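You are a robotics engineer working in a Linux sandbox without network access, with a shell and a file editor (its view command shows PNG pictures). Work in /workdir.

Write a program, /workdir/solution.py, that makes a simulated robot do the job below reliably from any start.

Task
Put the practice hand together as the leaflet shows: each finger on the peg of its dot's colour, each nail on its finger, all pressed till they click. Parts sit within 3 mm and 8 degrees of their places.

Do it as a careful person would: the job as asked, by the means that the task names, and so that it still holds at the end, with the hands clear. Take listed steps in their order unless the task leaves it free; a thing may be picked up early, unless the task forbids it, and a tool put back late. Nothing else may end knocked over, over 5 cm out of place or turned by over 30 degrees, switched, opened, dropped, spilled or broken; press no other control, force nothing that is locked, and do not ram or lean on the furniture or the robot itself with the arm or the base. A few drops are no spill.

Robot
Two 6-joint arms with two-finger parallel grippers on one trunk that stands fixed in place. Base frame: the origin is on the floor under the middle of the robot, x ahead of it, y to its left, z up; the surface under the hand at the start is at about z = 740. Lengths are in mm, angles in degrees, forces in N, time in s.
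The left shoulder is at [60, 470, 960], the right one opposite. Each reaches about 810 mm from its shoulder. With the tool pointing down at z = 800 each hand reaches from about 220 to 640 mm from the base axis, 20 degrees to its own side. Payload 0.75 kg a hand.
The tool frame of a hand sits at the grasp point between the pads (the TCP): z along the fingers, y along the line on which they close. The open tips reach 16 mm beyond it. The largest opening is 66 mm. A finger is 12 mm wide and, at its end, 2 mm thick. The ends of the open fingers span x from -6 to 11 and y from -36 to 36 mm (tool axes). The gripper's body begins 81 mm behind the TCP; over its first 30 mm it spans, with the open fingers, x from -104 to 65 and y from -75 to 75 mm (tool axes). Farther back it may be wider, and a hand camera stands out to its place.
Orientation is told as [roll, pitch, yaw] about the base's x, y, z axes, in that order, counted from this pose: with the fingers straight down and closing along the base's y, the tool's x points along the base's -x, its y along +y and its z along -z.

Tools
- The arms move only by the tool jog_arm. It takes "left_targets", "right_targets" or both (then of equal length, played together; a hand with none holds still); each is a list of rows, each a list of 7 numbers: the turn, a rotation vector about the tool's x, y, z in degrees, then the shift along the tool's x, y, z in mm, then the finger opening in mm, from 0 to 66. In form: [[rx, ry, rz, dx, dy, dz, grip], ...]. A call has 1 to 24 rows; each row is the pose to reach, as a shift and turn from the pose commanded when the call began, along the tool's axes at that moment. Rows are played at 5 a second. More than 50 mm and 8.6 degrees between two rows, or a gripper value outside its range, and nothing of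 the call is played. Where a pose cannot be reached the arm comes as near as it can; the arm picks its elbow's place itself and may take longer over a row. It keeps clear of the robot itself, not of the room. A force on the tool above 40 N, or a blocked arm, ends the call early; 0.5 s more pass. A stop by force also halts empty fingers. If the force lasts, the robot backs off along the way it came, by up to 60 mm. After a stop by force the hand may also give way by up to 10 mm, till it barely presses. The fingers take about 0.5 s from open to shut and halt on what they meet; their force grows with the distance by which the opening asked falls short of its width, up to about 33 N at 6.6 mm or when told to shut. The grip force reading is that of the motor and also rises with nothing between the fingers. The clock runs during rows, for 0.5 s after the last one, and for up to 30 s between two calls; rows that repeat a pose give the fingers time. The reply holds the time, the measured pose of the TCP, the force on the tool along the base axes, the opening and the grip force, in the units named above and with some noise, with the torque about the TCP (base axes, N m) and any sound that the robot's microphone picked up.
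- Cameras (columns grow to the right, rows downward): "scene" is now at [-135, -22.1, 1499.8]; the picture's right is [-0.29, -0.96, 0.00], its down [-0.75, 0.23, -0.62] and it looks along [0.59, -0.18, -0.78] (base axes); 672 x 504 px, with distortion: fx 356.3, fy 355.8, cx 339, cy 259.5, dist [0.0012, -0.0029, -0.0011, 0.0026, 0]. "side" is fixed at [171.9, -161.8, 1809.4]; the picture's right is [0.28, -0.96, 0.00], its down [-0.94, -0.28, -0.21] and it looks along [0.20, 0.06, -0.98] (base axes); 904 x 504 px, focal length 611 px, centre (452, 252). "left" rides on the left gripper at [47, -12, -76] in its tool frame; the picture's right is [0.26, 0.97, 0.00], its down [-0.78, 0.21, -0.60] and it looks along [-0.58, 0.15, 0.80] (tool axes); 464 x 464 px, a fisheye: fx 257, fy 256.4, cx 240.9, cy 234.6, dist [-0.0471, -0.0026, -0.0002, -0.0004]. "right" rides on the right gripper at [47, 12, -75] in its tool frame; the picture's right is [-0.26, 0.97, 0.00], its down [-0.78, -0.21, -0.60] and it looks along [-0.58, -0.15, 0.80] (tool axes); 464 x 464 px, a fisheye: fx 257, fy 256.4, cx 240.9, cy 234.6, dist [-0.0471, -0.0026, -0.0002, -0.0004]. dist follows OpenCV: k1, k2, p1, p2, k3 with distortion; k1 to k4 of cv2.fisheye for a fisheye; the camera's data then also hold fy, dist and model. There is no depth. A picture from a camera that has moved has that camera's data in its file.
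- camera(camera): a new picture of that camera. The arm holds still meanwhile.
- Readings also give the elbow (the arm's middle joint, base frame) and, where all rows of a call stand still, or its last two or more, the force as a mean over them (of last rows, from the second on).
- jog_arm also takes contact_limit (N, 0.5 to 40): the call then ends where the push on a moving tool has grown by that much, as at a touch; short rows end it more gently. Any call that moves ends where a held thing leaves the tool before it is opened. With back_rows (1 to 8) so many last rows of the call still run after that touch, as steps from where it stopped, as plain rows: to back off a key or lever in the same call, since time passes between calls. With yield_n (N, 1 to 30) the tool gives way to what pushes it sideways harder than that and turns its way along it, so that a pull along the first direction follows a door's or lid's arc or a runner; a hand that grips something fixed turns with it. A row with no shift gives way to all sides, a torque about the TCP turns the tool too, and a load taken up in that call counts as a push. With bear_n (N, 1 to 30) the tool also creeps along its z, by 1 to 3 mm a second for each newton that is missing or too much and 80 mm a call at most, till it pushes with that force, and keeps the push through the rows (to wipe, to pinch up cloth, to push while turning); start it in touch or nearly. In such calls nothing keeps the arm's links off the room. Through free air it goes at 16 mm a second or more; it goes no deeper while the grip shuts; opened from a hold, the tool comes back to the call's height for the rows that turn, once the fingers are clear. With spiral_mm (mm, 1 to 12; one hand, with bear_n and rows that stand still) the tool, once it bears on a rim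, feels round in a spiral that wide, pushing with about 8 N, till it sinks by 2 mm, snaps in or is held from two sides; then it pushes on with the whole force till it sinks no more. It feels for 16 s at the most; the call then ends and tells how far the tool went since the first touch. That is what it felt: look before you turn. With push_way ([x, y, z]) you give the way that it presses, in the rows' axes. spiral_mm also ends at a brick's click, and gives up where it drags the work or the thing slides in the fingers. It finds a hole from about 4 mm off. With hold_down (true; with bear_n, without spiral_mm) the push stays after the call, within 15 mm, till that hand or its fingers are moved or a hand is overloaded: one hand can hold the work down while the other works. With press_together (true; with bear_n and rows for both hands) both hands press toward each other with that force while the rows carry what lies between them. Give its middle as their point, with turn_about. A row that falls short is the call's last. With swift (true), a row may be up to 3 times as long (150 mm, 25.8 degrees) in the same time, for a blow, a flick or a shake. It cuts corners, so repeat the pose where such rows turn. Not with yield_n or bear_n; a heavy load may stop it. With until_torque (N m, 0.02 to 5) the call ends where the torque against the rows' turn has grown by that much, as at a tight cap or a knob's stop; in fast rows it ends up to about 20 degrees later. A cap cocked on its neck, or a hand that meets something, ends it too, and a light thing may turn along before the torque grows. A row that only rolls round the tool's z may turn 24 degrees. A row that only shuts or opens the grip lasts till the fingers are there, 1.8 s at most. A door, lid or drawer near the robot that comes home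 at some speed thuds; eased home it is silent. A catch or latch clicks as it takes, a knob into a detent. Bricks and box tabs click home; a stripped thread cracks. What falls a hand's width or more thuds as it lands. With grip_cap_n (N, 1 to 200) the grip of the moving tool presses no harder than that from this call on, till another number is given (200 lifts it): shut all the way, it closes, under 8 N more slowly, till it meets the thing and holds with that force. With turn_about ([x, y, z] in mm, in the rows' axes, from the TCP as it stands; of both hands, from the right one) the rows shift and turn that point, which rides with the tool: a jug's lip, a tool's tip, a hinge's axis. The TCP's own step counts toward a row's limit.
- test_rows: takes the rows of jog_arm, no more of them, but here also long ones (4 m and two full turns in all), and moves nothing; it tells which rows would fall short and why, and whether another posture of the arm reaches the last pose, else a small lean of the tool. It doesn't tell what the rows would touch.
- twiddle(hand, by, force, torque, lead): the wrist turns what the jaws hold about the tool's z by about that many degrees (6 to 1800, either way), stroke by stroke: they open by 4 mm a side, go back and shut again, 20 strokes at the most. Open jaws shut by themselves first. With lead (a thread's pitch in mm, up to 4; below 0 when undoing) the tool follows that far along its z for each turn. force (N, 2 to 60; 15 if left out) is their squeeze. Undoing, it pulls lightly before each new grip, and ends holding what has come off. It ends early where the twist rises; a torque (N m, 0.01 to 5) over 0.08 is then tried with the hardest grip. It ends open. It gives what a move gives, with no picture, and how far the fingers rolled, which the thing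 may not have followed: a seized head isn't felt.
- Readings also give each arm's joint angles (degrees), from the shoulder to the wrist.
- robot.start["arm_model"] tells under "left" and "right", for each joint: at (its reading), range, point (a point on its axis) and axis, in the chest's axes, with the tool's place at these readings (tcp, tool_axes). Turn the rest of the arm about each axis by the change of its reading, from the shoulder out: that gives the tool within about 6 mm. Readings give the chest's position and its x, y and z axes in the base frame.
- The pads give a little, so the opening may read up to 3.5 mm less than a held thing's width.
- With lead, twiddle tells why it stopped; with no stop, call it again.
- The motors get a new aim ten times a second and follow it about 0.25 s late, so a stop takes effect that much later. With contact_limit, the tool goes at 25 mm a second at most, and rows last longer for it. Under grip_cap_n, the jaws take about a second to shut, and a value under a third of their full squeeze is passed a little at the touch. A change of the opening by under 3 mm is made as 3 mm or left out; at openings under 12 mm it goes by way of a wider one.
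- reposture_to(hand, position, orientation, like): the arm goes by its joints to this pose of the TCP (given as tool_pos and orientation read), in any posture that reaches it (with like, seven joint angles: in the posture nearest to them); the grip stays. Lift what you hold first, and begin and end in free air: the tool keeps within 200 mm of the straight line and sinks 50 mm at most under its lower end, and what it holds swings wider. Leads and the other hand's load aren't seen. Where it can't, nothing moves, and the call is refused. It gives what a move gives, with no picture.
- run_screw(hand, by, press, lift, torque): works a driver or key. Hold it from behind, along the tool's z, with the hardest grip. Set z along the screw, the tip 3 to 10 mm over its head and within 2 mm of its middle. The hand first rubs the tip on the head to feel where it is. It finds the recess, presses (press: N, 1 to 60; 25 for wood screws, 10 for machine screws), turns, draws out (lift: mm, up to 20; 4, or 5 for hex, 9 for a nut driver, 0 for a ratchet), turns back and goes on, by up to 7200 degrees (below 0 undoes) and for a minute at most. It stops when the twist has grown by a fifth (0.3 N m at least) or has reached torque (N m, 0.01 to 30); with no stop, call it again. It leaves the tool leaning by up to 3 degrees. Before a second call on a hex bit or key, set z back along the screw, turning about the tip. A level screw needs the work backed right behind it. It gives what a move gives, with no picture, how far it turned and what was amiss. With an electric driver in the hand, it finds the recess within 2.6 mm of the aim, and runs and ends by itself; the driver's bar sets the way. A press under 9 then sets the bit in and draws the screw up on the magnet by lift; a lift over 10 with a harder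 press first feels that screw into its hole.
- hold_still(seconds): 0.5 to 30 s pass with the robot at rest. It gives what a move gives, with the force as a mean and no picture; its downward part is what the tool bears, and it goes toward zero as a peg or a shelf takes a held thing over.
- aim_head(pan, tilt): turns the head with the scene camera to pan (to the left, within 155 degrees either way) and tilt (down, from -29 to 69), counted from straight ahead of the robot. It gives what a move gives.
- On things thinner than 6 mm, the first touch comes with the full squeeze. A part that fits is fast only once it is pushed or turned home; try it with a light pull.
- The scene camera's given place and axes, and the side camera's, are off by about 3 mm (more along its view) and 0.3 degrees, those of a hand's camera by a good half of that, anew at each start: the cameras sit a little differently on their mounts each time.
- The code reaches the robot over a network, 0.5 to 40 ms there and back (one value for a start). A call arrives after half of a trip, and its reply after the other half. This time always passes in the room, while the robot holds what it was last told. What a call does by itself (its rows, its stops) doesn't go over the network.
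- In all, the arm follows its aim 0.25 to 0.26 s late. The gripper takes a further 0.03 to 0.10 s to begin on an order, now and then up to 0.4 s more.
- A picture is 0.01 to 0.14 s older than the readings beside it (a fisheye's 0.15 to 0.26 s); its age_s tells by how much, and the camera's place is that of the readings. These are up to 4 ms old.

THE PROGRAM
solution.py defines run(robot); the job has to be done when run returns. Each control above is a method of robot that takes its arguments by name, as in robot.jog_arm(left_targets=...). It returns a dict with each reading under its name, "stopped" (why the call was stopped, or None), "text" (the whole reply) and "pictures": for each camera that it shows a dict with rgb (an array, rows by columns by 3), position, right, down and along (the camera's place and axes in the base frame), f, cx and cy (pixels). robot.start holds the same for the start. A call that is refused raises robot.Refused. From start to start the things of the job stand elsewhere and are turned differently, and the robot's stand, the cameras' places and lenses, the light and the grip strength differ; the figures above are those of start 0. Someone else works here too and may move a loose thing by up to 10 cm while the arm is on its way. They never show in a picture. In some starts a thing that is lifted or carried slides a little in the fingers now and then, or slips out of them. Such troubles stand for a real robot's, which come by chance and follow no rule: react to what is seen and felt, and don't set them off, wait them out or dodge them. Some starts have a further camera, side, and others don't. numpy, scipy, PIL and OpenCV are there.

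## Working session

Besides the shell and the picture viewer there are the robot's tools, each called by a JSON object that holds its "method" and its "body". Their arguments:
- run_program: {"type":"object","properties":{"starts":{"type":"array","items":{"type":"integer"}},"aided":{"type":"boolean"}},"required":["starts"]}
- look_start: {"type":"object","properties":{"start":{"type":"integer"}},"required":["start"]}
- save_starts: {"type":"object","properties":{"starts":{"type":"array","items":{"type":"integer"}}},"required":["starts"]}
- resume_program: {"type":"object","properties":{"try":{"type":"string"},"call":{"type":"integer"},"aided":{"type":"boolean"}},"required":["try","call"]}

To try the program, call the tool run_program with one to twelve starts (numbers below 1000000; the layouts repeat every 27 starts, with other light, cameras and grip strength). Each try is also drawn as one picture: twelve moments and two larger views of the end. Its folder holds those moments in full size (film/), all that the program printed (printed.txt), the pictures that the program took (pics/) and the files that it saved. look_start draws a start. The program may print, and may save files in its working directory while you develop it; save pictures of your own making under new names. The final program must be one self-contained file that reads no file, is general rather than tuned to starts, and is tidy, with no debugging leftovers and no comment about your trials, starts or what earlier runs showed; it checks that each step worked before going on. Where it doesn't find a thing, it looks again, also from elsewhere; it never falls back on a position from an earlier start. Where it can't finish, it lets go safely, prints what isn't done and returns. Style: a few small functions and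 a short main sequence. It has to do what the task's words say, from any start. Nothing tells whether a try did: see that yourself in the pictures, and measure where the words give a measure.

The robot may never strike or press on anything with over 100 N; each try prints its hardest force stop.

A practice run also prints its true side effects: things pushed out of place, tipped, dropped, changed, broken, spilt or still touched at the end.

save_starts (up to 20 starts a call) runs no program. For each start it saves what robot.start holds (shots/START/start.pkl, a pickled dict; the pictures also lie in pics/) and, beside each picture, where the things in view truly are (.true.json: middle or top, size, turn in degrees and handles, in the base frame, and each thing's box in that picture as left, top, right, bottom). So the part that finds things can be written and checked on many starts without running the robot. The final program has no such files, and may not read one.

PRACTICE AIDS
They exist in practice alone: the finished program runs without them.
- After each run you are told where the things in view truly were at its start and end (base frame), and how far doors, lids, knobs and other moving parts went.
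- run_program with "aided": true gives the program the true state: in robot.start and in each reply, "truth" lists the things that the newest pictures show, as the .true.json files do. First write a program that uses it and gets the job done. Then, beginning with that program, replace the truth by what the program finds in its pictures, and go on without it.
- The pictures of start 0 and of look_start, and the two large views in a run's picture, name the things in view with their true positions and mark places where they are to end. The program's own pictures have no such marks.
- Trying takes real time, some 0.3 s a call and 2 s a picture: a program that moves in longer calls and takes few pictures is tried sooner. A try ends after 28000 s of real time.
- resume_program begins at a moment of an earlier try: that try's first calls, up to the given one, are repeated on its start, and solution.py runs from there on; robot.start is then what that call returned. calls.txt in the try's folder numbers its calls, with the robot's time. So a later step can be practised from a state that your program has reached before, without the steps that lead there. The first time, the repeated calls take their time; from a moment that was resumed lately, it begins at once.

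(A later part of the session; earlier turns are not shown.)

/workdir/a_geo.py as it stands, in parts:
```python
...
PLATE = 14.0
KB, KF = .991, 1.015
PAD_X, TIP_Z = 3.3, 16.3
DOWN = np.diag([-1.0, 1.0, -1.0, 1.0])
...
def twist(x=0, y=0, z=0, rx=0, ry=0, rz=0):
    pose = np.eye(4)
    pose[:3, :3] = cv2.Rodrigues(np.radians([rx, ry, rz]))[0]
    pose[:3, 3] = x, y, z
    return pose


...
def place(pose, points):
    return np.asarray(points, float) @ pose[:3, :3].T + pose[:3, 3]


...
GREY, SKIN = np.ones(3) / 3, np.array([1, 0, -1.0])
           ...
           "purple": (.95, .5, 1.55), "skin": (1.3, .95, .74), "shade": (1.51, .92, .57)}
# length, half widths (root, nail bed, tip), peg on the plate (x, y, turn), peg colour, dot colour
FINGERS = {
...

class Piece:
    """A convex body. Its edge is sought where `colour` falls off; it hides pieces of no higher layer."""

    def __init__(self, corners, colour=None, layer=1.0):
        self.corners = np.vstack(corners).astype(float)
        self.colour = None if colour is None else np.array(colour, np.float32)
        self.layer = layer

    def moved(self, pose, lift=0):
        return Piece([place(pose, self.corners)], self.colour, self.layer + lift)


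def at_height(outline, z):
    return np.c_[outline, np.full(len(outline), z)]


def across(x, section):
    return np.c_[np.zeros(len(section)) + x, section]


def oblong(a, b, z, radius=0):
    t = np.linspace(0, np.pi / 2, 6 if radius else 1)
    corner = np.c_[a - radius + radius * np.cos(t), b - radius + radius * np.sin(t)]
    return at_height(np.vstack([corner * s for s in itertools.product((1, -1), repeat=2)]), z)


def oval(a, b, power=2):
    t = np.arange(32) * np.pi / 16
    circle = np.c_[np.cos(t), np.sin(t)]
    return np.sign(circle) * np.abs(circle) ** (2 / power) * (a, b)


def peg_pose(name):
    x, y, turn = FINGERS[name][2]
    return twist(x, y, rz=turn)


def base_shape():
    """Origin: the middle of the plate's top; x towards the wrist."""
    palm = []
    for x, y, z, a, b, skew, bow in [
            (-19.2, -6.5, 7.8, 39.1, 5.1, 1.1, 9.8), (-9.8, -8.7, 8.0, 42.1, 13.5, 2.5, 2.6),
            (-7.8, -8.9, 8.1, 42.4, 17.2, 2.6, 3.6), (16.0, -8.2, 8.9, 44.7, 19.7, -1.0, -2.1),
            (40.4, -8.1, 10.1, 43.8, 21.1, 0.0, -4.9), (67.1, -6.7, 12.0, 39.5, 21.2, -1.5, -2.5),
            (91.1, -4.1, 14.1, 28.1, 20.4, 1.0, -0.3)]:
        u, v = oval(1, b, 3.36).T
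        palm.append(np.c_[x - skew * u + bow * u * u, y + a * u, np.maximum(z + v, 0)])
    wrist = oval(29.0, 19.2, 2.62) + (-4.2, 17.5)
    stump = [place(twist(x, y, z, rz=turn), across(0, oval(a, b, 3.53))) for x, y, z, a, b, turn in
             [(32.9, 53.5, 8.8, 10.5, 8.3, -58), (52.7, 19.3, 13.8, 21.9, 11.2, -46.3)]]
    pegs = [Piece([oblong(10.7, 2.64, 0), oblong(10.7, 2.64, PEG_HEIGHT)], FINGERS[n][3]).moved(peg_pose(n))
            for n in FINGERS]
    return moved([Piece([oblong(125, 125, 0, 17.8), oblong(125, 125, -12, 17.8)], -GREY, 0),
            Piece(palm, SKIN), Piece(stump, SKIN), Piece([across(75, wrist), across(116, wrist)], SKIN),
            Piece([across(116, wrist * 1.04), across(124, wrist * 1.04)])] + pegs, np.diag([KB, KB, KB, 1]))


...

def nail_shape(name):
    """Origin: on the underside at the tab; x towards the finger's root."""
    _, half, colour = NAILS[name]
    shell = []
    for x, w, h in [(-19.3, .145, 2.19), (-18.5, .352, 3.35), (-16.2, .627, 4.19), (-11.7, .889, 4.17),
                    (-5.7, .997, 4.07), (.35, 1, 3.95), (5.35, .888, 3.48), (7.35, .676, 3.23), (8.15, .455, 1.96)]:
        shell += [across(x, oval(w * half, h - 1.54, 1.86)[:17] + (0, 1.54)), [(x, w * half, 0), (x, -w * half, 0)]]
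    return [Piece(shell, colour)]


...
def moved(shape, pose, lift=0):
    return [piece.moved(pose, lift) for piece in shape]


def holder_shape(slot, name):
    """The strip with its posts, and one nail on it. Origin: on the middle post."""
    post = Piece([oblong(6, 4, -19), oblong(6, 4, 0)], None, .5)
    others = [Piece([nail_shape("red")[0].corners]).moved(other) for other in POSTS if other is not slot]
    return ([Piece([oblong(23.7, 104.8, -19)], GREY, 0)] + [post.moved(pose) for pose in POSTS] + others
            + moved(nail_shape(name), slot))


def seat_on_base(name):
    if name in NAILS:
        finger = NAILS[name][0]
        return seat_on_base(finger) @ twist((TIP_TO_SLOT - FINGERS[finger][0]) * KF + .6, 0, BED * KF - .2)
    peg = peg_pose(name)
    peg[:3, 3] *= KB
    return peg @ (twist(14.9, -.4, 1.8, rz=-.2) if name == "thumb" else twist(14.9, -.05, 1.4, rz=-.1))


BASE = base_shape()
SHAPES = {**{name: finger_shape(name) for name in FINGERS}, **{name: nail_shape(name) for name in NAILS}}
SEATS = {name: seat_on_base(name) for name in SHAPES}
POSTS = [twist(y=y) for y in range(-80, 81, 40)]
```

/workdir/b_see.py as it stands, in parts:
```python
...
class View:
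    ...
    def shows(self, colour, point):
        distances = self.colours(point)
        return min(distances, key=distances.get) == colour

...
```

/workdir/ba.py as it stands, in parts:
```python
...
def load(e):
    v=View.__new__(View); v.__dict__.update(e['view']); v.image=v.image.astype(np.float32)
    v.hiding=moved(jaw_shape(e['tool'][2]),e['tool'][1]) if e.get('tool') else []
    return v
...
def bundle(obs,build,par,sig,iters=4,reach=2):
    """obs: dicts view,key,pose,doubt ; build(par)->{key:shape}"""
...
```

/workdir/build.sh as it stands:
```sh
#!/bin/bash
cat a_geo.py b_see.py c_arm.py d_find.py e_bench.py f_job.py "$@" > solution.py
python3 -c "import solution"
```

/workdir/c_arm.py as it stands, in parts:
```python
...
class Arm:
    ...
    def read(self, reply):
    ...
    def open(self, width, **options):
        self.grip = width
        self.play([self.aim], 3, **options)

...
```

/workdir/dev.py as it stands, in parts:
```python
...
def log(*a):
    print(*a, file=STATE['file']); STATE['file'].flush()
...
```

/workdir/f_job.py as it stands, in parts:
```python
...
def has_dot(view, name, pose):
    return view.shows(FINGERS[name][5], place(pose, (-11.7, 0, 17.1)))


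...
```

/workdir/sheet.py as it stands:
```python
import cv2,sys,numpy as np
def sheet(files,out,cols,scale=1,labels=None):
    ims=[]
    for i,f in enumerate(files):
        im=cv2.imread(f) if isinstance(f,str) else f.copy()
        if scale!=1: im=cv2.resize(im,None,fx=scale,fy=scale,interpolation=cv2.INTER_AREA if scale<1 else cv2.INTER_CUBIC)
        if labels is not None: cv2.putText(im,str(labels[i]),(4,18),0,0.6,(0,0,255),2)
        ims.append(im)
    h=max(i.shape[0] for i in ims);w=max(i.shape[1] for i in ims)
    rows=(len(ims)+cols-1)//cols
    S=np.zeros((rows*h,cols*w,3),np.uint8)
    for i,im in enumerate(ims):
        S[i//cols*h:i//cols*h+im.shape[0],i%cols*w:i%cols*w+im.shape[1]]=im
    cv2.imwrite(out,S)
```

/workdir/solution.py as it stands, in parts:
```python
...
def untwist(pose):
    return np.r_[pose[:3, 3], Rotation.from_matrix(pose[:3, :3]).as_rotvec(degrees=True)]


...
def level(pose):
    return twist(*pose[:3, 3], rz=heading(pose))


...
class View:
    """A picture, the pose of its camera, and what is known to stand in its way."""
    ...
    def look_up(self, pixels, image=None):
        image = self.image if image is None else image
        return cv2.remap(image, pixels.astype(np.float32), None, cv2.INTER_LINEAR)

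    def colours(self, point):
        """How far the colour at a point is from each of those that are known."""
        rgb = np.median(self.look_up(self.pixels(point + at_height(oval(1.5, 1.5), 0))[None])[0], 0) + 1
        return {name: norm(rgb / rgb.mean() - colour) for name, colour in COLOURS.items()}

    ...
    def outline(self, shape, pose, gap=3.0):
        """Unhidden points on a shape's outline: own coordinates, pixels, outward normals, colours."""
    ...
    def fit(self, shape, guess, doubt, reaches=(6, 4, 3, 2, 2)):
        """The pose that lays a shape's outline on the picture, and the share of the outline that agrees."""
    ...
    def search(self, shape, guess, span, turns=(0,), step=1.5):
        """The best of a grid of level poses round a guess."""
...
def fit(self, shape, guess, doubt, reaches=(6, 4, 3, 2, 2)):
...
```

```bash
cd /workdir && mkdir -p old/v2 && cp ?_*.py dev.py old/v2/ && python3 - <<'E'
s=open('a_geo.py').read()
s=s.replace("KB, KF = .991, 1.015\n","")
a=s.index("# length, half widths");b=s.index("class Piece")
s=s[:a]+'''# length, half widths (root, nail bed, tip), seat on the plate (x, y, turn), peg colour, dot colour, its contrast
FINGERS = {
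    "thumb": (63.0, (10.37, 9.46, 9.08), (31.0, 54.85, -58.4), GREY, "white", (-.7, 0, 1)),
    "index": (76.8, (9.07, 8.16, 7.67), (-16.33, 24.3, -20.2), (.5, .5, -1), "yellow", (0, .7, -1)),
    "middle": (88.7, (9.11, 8.22, 7.69), (-21.18, 1.7, -3.8), (-.7, 1, -.3), "green", (-1, .6, 0)),
    "ring": (81.9, (8.84, 8.0, 7.47), (-19.42, -21.4, 11.9), (-1, 0, 1), "blue", (-1, 0, .7)),
    "little": (66.8, (7.94, 7.25, 6.57), (-11.57, -43.05, 28.1), (1, -.4, -.6), "orange", (.7, -.6, -.6)),
}
# its finger, half width, contrast
NAILS = {
    "white": ("middle", 8.04, (-1, .8, 2)),
    "pink": ("index", 7.99, (1, -1, 0)),
    "red": ("thumb", 9.39, (1, -.7, -.5)),
    "teal": ("little", 6.78, (-1, .5, .5)),
    "purple": ("ring", 7.66, (.2, -1, .7)),
}
ROOT_TO_PEG, TIP_TO_SLOT, BED = 14.45, 12.1, 11.57
DOT = (-10.6, 0, 17.0)


'''+s[b:]
a=s.index("def peg_pose");b=s.index("def base_shape")
s=s[:a]+'''def seat_on_base(name):
    if name in NAILS:
        return seat_on_base(NAILS[name][0]) @ seat_on_finger(name)
    x, y, turn = FINGERS[name][2]
    return twist(x, y, .9, rz=turn)


def seat_on_finger(name):
    return twist(TIP_TO_SLOT - FINGERS[NAILS[name][0]][0] + .6, 0, BED)


'''+s[b:]
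a=s.index("    pegs = [Piece");b=s.index("def nail_shape")
s=s[:a]+'''    pegs = [Piece([oblong(10.43, 2.42, -.9), oblong(10.43, 2.42, 7)], FINGERS[name][3])
            .moved(seat_on_base(name) @ twist(-ROOT_TO_PEG)) for name in FINGERS]
    return moved([Piece([oblong(125, 125, 0, 17.8), oblong(125, 125, -12, 17.8)], -GREY, 0),
                  Piece(palm, SKIN), Piece(stump, SKIN), Piece([across(75, wrist), across(116, wrist)], SKIN),
                  Piece([across(116, wrist * 1.04), across(124, wrist * 1.04)])], np.diag([.991] * 3 + [1])) + pegs


def finger_shape(name):
    """Origin: under the root; the tip lies towards -x."""
    length, (root, bed, tip), *_, dot = FINGERS[name]
    t = np.linspace(-np.pi / 2, np.pi / 2, 13)

    def ring(x, a, height, inset=0):
        return across(x, oval(a - inset, height / 2 - inset, 3.36) + (0, height / 2))

    def plan(k, z):
        end = np.c_[-length + tip * (.954 - (k - .046) * np.cos(t)), tip * k * np.sin(t)]
        return at_height(np.vstack([end, [(22 - length, bed * k), (22 - length, -bed * k)]]), z)

    return [Piece([ring(0, root, 17.68, 1.2), ring(-1.5, root, 17.68), ring(19.5 - length, bed, 15.1)], SKIN),
            Piece([plan(.6, 0), plan(.9, 1.5), plan(1, 5), plan(1, BED - 1.44), plan(.915, BED)], SKIN),
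            Piece([at_height(oval(4.07, 4.07), 0) + DOT], dot, 1.5),
            Piece([oblong(3.62, 1.73, BED) + (TIP_TO_SLOT - length, 0, 0)], -GREY, 1.5)]


'''+s[b:]
a=s.index("def holder_shape");b=s.index("BASE = base_shape")
s=s[:a]+'''def holder_shape(rack):
    """The strip with its posts and the nails that are on them. Origin: on the middle post."""
    shape = [Piece([oblong(23.7, 104.8, -19)], GREY, 0), Piece([oblong(3, 110, -19) - (24, 0, 0)], None, 0)]
    for name, post in zip(rack, POSTS):
        top = nail_shape(name) if name else [Piece([oblong(3.6, 1.7, 0)], -GREY)]
        shape += moved([Piece([oblong(6, 4, -19), oblong(6, 4, 0)], None, .5)] + top, post)
    return shape


'''+s[b:]
open('a_geo.py','w').write(s)
s=open('f_job.py').read()
s=s.replace("view.shows(FINGERS[name][5], place(pose, (-11.7, 0, 17.1)))","view.shows(FINGERS[name][4], place(pose, DOT))")
open('f_job.py','w').write(s)
E
./build.sh; python3 - <<'E'
import pickle,glob
for d in sorted(glob.glob('/workdir/runs/02[0-3]*')):
    try: L=pickle.load(open(d+'/log.pkl','rb'))
    except Exception as e: continue
    print(d,[e['tag'] for e in L][:30], list(L[-1].keys()))
E
ls runs; cat t8.py | head -40
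```

```text
/workdir/runs/020_start0 ['see', 'see'] ['tag', 'view', 'poses']
003_start0
004_start0
005_start0
006_start0
006_start10
006_start4
007_start0
008_start0
009_start12
009_start20
010_start0
011_start0
012_start0
013_start0
014_start0
015_start0
015_start5
016_start0
016_start5
017_start0
018_start0
019_start0
020_start0
021_start30
021_start31
021_start32
021_start33
021_start34
021_start35
022_start0
023_start38
023_start40
023_start42
023_start43
023_start47
023_start50
024_start0
024_start47
025_start0
025_start43
025_start47
025_start5
from t7 import *
A=Arm(r,'right')
for x,y,rz,p,roll in [(560,-12,0,-30,0),(560,-12,0,-30,16),(560,-12,0,-30,-16),(560,-12,30,-30,0),(560,-12,30,-42,0),(621,-66,39,-30,0),(621,-66,69,-42,0),(621,-66,39,-42,0),(480,-100,0,0,0)]:
    g=twist(x,y,740)@grip_at(0,5,rz,p,roll);q=A.solve(g);print(x,y,rz,p,roll,round(A.stretch(g)),q,norm(untwist(inv(g)@A.forward(q))))
from t5 import load
for d in sorted(glob.glob('runs/023_*')):
    for e in pickle.load(open(d+'/log.pkl','rb')):
        if e['tag']=='scene':
            flat=flatten(load(e));flat/=np.median(flat[30:210,200:550].mean(2));l=leaflet_foot(flat.mean(2));t=e['truth'].get('practice hand leaflet')
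            print(d,l is not None and (untwist(inv(twist(*t['centre'][:2],740,rz=t['yaw']+90)@twist(-96))@l) if t else untwist(l)), np.percentile(flat.mean(2)[220:],(90,95,99))*100)Traceback (most recent call last):
  File "<stdin>", line 5, in <module>
TypeError: string indices must be integers, not 'str'
```

```bash
cd /workdir && cat > t10.py <<'E'
from ba import *
from sheet import sheet
RACK=['purple','red','white','teal','pink']
obs=[]
for d in sorted(glob.glob('runs/023_*')):
    L=pickle.load(open(d+'/log.pkl','rb'))
    print(d,[e['tag'] for e in L])
    for e in L:
        if 'hold' in e['tag']: print({k:(v if k not in('view','truth') else None) for k,v in e.items()})
    break
E
python3 t10.py; cat x7.py | head -60
```

```text
runs/023_start38 ['jawright', 'jawleft', 'scene', 'calright', 'calright', 'calright', 'calright', 'holder', 'f_middle', 'f_little', 'calleft', 'calleft', 'calleft', 'calleft', 'f_thumb', 'f_index', 'f_ring']
{'tag': 'holder', 'view': None, 'poses': []}
def lookout(arm, target, height=110, swing=0, back=80):
    """A pose in reach from which the hand camera sees a point on the table."""
    target, shoulder = np.array(target[:2]), arm.shoulder[:2]
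    spot = target - twist(rz=swing)[:2, :2] @ unit(target - shoulder) * back - shoulder
    spot = shoulder + spot * min(1, 550 / norm(spot))
    return twist(*spot, TABLE + height, rz=np.degrees(np.arctan2(*(target - spot)[::-1]))) @ DOWN

def calibrate(arm, base):
    seen, x = [], np.r_[arm.offset, base[:2, 3], heading(base)]
    prior = x.copy()
    def misfit(x):
        thing = twist(x[6], x[7], base[2, 3], rz=x[8])
        return np.concatenate([(x - prior) / (1, 1, 1, 4, 4, 4, 4, 4, 1)] + [untwist(inv(thing) @ arm.forward(q + x[:6]) @ arm.mount @ m) / (.5, .5, .5, .15, .15, .15) for q, m in seen])
    for height, swing, lean in [(130, -25, twist()), (90, 15, twist(rz=15)), (90, -80, twist(rz=-15)), (90, -25, twist(ry=12))]:
        arm.move(lookout(arm, base[:3, 3], height, swing, 65) @ lean)
        view = arm.look()
        pose = twist(x[6], x[7], base[2, 3], rz=x[8])
        guess = view.search(BASE, pose, 12 if seen else 39, (-8, -4, 0, 4, 8), 3)
        found, share = view.fit(BASE, guess, (10, 10, 10, 4, 4, 6), (14, 10, 8, 5, 3, 2, 2))
        snap('cal' + arm.name, view, [(BASE, found)])
        print(arm.name, 'cal', share, untwist(inv(pose) @ found))
        if share > .4:
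            seen.append((arm.q, inv(view.pose) @ found))
            best = least_squares(misfit, x, loss='soft_l1'); x = best.x
            arm.offset = x[:6]
    print(len(seen), best.x, (best.fun[9:].reshape(-1, 6) * (.5, .5, .5, .15, .15, .15)).std(0))
    return twist(*x[6:8], base[2, 3], rz=x[8])

def park(A): A.move(twist(230, A.shoulder[1] * 1.55, 1040) @ DOWN)
def run(robot):
  try:
    R, L = arms = [Arm(robot, n) for n in ('right', 'left')]
    for A in arms:
        view = A.look(); view.hiding = []
        tool, share = view.fit(jaw_shape(A.width, -GREY), A.pose, (2, 2, 2, .1, .1, .1), (14, 10, 6, 3, 2))
        print('jaw', share, untwist(inv(A.pose) @ tool)); snap('jaw' + A.name, view, [(jaw_shape(A.width, -GREY), tool)])
        if share > .5: A.mount = inv(tool) @ view.pose
        park(A)
    robot.aim_head(pan=-15, tilt=52)
    r = robot.camera(camera='scene'); T = {t['name']: t for t in r['truth'] + robot.start['truth']}
    view = View(r['pictures']['scene']); flat = flatten(view); light = flat.mean(2); table = np.median(light[30:210, 200:550])
    step, base = rectangle(-np.clip(light / table, .4, .9), 250, 250)
    base, share = view.fit(BASE, base @ twist(z=PLATE), (6, 6, .1, .1, .1, 3), (3, 2, 2))
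    base = twist(*base[:2, 3], TABLE + PLATE, rz=heading(base))
    snap('scene', view, [(BASE, base)]); LOG[-1]['truth'] = T
    print('scene base', step, share, untwist(base), T['practice hand base']['centre'])
    base = calibrate(R, base)
    F = {n: true_finger(type('r', (), dict(start=dict(truth=list(T.values())))), n) for n in FINGERS}
    h = T.get('nail holder')
    if h:
        R.move(twist(z=60) @ R.pose); R.move(twist(*h['centre'][:2], 860, rz=h['yaw'] + 90) @ twist(-50) @ DOWN); snap('holder', R.look())
    for A in arms:
        if A is L: park(R); calibrate(L, base)
        for n, f in F.items():
            c = place(f, (-FINGERS[n][0] / 2, 0, 0))
            if (norm(c[:2] - R.shoulder[:2]) < 660) == (A is R):
                A.move(lookout(A, c)); snap('f_' + n, A.look(), [(finger_shape(n), f)])
    park(L)
  finally:
    dump()
```

```bash
cd /workdir && cat > t10.py <<'E'
from ba import *
from sheet import sheet
from solution import holder_shape
RACK=['purple','red','white','teal','pink']
obs=[];ims=[]
def overlay(view, items, s=2):
    im = cv2.resize(np.clip(view.image, 0, 255).astype(np.uint8)[..., ::-1], None, fx=s, fy=s, interpolation=cv2.INTER_CUBIC)
    for pixels in items:
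        for u in pixels: cv2.circle(im, tuple(int(v) for v in ((u + .5) * s - .5) * 16), 12, (0, 255, 255), -1, cv2.LINE_AA, 4)
    return np.ascontiguousarray(im[::-1, ::-1])
todo=[]
for d in sorted(glob.glob('runs/023_*')):
    L=pickle.load(open(d+'/log.pkl','rb'))
    for e in L:
        if e['tag']=='scene': h=e['truth'].get('nail holder')
        if e['tag']=='holder':
            v=View.__new__(View); v.__dict__.update(e['view']); v.image=v.image.astype(np.float32); v.hiding=[Piece([p['corners']],p['colour'],p['layer']) for p in v.hiding]
            todo.append((d,v,twist(*h['centre'][:2],769,rz=h['yaw']+90)))
for d in sorted(glob.glob('runs/025_*')):
    for e in pickle.load(open(d+'/log.pkl','rb')):
        if e['tag']=='fetch_nail': g=e['fits'][0][2];g=level(g);g[2,3]=769;todo.append((d,load(e),g))
for d,v,g in todo:
    sh=holder_shape(RACK)
    h=v.search(sh[:1],g,16,(-4,0,4),2)
    col=[v.colours(place(h@p,(-6,0,4))) for p in POSTS]
    rack=min(itertools.permutations(NAILS),key=lambda o:sum(c[n] for c,n in zip(col,o)))
    h=v.search(sh,h,4,(-2,0,2),1)
    h,share=v.fit(sh,h,(5,5,4,.3,.3,3))
    rgb=[np.median(v.look_up(v.pixels(place(h@p,(-6,0,4))+at_height(oval(1.5,1.5),0))[None])[0],0) for p in POSTS]
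    print(d,list(rack)==RACK,round(share,2),untwist(inv(g)@h),*[x/x.mean() for x in rgb])
    obs.append(dict(view=v,hiding=v.hiding,key=0,pose=h,doubt=(5,5,5,.5,.5,3)));ims.append(overlay(v,[v.outline(sh,h)[1]])[380:800])
sheet(ims[:12:2]+ims[7:13],'view/a.png',2,1)
par=dict(a=23.7,b=104.8,h=-19,x=0);sig=dict(b=2,h=2,a=2)
ST=[(-19.3, .145, 2.19), (-18.5, .352, 3.35), (-16.2, .627, 4.19), (-11.7, .889, 4.17),(-5.7, .997, 4.07), (.35, 1, 3.95), (5.35, .888, 3.48), (7.35, .676, 3.23), (8.15, .455, 1.96)]
for n in NAILS: par.update({n+'.w':NAILS[n][1],n+'.l':100,n+'.x':0,n+'.h':0});sig.update({n+'.w':1,n+'.l':5,n+'.x':.5,n+'.h':.3})
def build(P):
    shape = [Piece([oblong(P['a'],P['b'],P['h'])], GREY, 0), Piece([oblong(3, 110, -19) - (24, 0, 0)], None, 0)]
    for n, post in zip(RACK, POSTS):
        shell=[]
        for x,w,h in ST:
            x=x*P[n+'.l']/100+P[n+'.x'];half=P[n+'.w'];h+=P[n+'.h']
            shell += [across(x, oval(w * half, h - 1.54, 1.86)[:17] + (0, 1.54)), [(x, w * half, 0), (x, -w * half, 0)]]
        shape += moved([Piece([oblong(6, 4, -19), oblong(6, 4, 0)], None, .5),Piece(shell,NAILS[n][2])], post)
    return lambda k:shape
bundle(obs,build,par,sig,4)
for (d,v,g),o in zip(todo,obs): print(d,untwist(inv(g)@o['pose']))
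E
python3 t10.py
```

```text
runs/023_start38 False 0.94 [ 5.29 -3.04  0.22 -0.06 -0.04  1.3 ] [1.04 1.   0.97] [1.88 0.51 0.6 ] [1.03 1.   0.97] [0.43 1.27 1.31] [1.02 1.01 0.97]
runs/023_start40 False 0.99 [ 7.82  7.77 -0.   -0.07  0.02  0.82] [0.99 0.7  1.31] [1.89 0.5  0.61] [1.03 1.   0.97] [0.38 1.28 1.34] [1.01 1.01 0.98]
runs/023_start42 False 0.97 [ 0.32 -0.64  0.73 -0.11 -0.03  0.46] [1.01 1.02 0.97] [1.81 0.55 0.64] [1.03 1.   0.97] [0.37 1.29 1.34] [1.02 1.   0.99]
runs/023_start43 False 0.96 [-6.05 -3.69  1.76  0.14 -0.14 -0.62] [1.07 0.97 0.96] [1.94 0.48 0.58] [1.04 1.   0.96] [0.35 1.3  1.35] [1.01 1.01 0.98]
runs/023_start47 False 0.97 [ 1.63  1.68  0.93 -0.08 -0.02  0.52] [1.06 1.   0.94] [1.85 0.54 0.62] [1.03 1.   0.97] [0.38 1.29 1.34] [1.04 1.   0.97]
runs/023_start50 False 0.93 [ 3.5   8.69  3.04  0.03 -0.13  0.58] [1.03 1.   0.97] [1.91 0.49 0.6 ] [1.03 1.   0.97] [0.41 1.27 1.31] [1.03 1.   0.97]
runs/025_start0 True 0.95 [-0.53  0.88  0.28 -0.36 -0.19 -0.91] [1.   0.59 1.41] [2.01 0.43 0.56] [1.03 1.   0.97] [0.31 1.32 1.37] [1.34 0.73 0.92]
runs/025_start0 True 0.93 [-0.26  0.29  0.26 -0.37 -0.22 -0.07] [1.   0.59 1.41] [2.   0.43 0.57] [1.03 1.   0.97] [0.37 1.29 1.34] [1.34 0.74 0.92]
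runs/025_start0 True 0.92 [-0.76  0.3  -0.49 -0.37 -0.15 -0.07] [1.   0.58 1.42] [2.04 0.41 0.55] [1.03 1.   0.97] [0.38 1.29 1.33] [1.35 0.74 0.91]
runs/025_start43 True 0.99 [ 0.4  -0.53  1.34  0.15 -0.34 -1.73] [1.   0.57 1.43] [2.09 0.38 0.53] [1.04 1.   0.97] [0.24 1.35 1.41] [1.38 0.71 0.91]
runs/025_start43 True 0.97 [ 0.21  0.12  1.09  0.12 -0.21  0.04] [0.99 0.59 1.41] [2.01 0.44 0.56] [1.04 1.   0.97] [0.28 1.33 1.39] [1.38 0.71 0.91]
runs/025_start43 True 0.96 [-0.18  0.04  1.15  0.14 -0.19 -0.04] [0.99 0.6  1.41] [2.   0.44 0.56] [1.04 1.   0.96] [0.3  1.32 1.38] [1.38 0.71 0.91]
runs/025_start5 True 0.98 [ 0.73 -0.4   0.51 -0.03 -0.16 -1.04] [0.99 0.61 1.4 ] [2.   0.44 0.56] [1.03 1.   0.97] [0.24 1.35 1.41] [1.37 0.71 0.91]
runs/025_start5 True 0.96 [ 0.68  0.09  0.39  0.02 -0.06 -0.  ] [1.   0.63 1.37] [1.93 0.48 0.59] [1.03 1.   0.96] [0.28 1.33 1.39] [1.38 0.71 0.91]
runs/025_start5 True 0.94 [ 1.79 -0.21  0.44  0.02 -0.01  0.  ] [0.99 0.62 1.39] [1.92 0.49 0.6 ] [1.04 1.   0.96] [0.3  1.32 1.38] [1.37 0.71 0.92]
runs/025_start5 True 0.94 [ 0.53 -0.39  0.65 -0.12 -0.24 -1.09] [0.99 0.61 1.4 ] [2.   0.43 0.57] [1.03 1.   0.97] [0.27 1.33 1.4 ] [1.38 0.71 0.91]
runs/025_start5 True 0.91 [ 0.94 -0.83  0.34 -0.16 -0.13 -0.02] [0.98 0.62 1.39] [1.92 0.48 0.6 ] [1.03 1.   0.97] [0.3  1.32 1.38] [1.37 0.71 0.92]
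runs/025_start5 True 0.88 [ 1.86 -0.76  0.34 -0.09 -0.06 -0.08] [0.99 0.62 1.39] [1.91 0.49 0.6 ] [1.03 1.   0.97] [0.3  1.32 1.38] [1.38 0.71 0.91]
it 0 n 5356 med 0.147 in 0.906 step 0.73
it 1 n 5366 med 0.127 in 0.919 step 0.34
it 2 n 5365 med 0.126 in 0.921 step 0.23
it 3 n 5369 med 0.127 in 0.921 step 0.13
b 104.80 -> 104.59 ±0.33
h -19.00 -> -18.80 ±0.43
a 23.70 -> 23.72 ±0.32
white.w 8.04 -> 8.00 ±0.03
white.l 100.00 -> 98.57 ±0.42
white.x 0.00 -> -0.02 ±0.23
white.h 0.00 -> -0.07 ±0.24
pink.w 7.99 -> 7.99 ±0.04
pink.l 100.00 -> 100.11 ±0.40
pink.x 0.00 -> 0.02 ±0.23
pink.h 0.00 -> 0.08 ±0.22
red.w 9.39 -> 9.27 ±0.04
red.l 100.00 -> 99.63 ±0.44
red.x 0.00 -> -0.03 ±0.23
red.h 0.00 -> -0.01 ±0.24
teal.w 6.78 -> 6.76 ±0.03
teal.l 100.00 -> 99.28 ±0.42
teal.x 0.00 -> -0.01 ±0.23
teal.h 0.00 -> 0.06 ±0.24
purple.w 7.66 -> 7.56 ±0.05
purple.l 100.00 -> 99.24 ±0.47
purple.x 0.00 -> 0.02 ±0.23
purple.h 0.00 -> 0.05 ±0.21
runs/023_start38 [ 5.14 -3.04  0.21 -0.24 -0.08  1.21]
runs/023_start40 [ 7.79  7.8  -0.03 -0.23  0.15  0.74]
runs/023_start42 [ 0.12 -0.61  0.91 -0.31  0.04  0.36]
runs/023_start43 [-6.24 -3.71  1.84  0.25 -0.2  -0.6 ]
runs/023_start47 [ 1.43  1.73  1.19 -0.24  0.1   0.43]
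runs/023_start50 [ 3.28  8.67  3.12  0.09 -0.29  0.61]
runs/025_start0 [-0.6   0.91  0.31 -0.39 -0.17 -0.92]
runs/025_start0 [-0.37  0.31  0.28 -0.41 -0.26 -0.08]
runs/025_start0 [-0.87  0.33 -0.48 -0.42 -0.16 -0.1 ]
runs/025_start43 [ 0.31 -0.54  1.36  0.18 -0.4  -1.72]
runs/025_start43 [ 0.11  0.11  1.1   0.14 -0.21  0.05]
runs/025_start43 [-0.3   0.03  1.16  0.17 -0.22 -0.03]
runs/025_start5 [ 0.66 -0.41  0.55 -0.02 -0.12 -1.04]
runs/025_start5 [ 0.59  0.09  0.4   0.03 -0.03 -0.  ]
runs/025_start5 [ 1.67 -0.21  0.45  0.02  0.01 -0.01]
runs/025_start5 [ 0.46 -0.34  0.68 -0.17 -0.24 -1.1 ]
runs/025_start5 [ 0.87 -0.8   0.36 -0.19 -0.09 -0.04]
runs/025_start5 [ 1.77 -0.71  0.35 -0.15 -0.02 -0.11]
```

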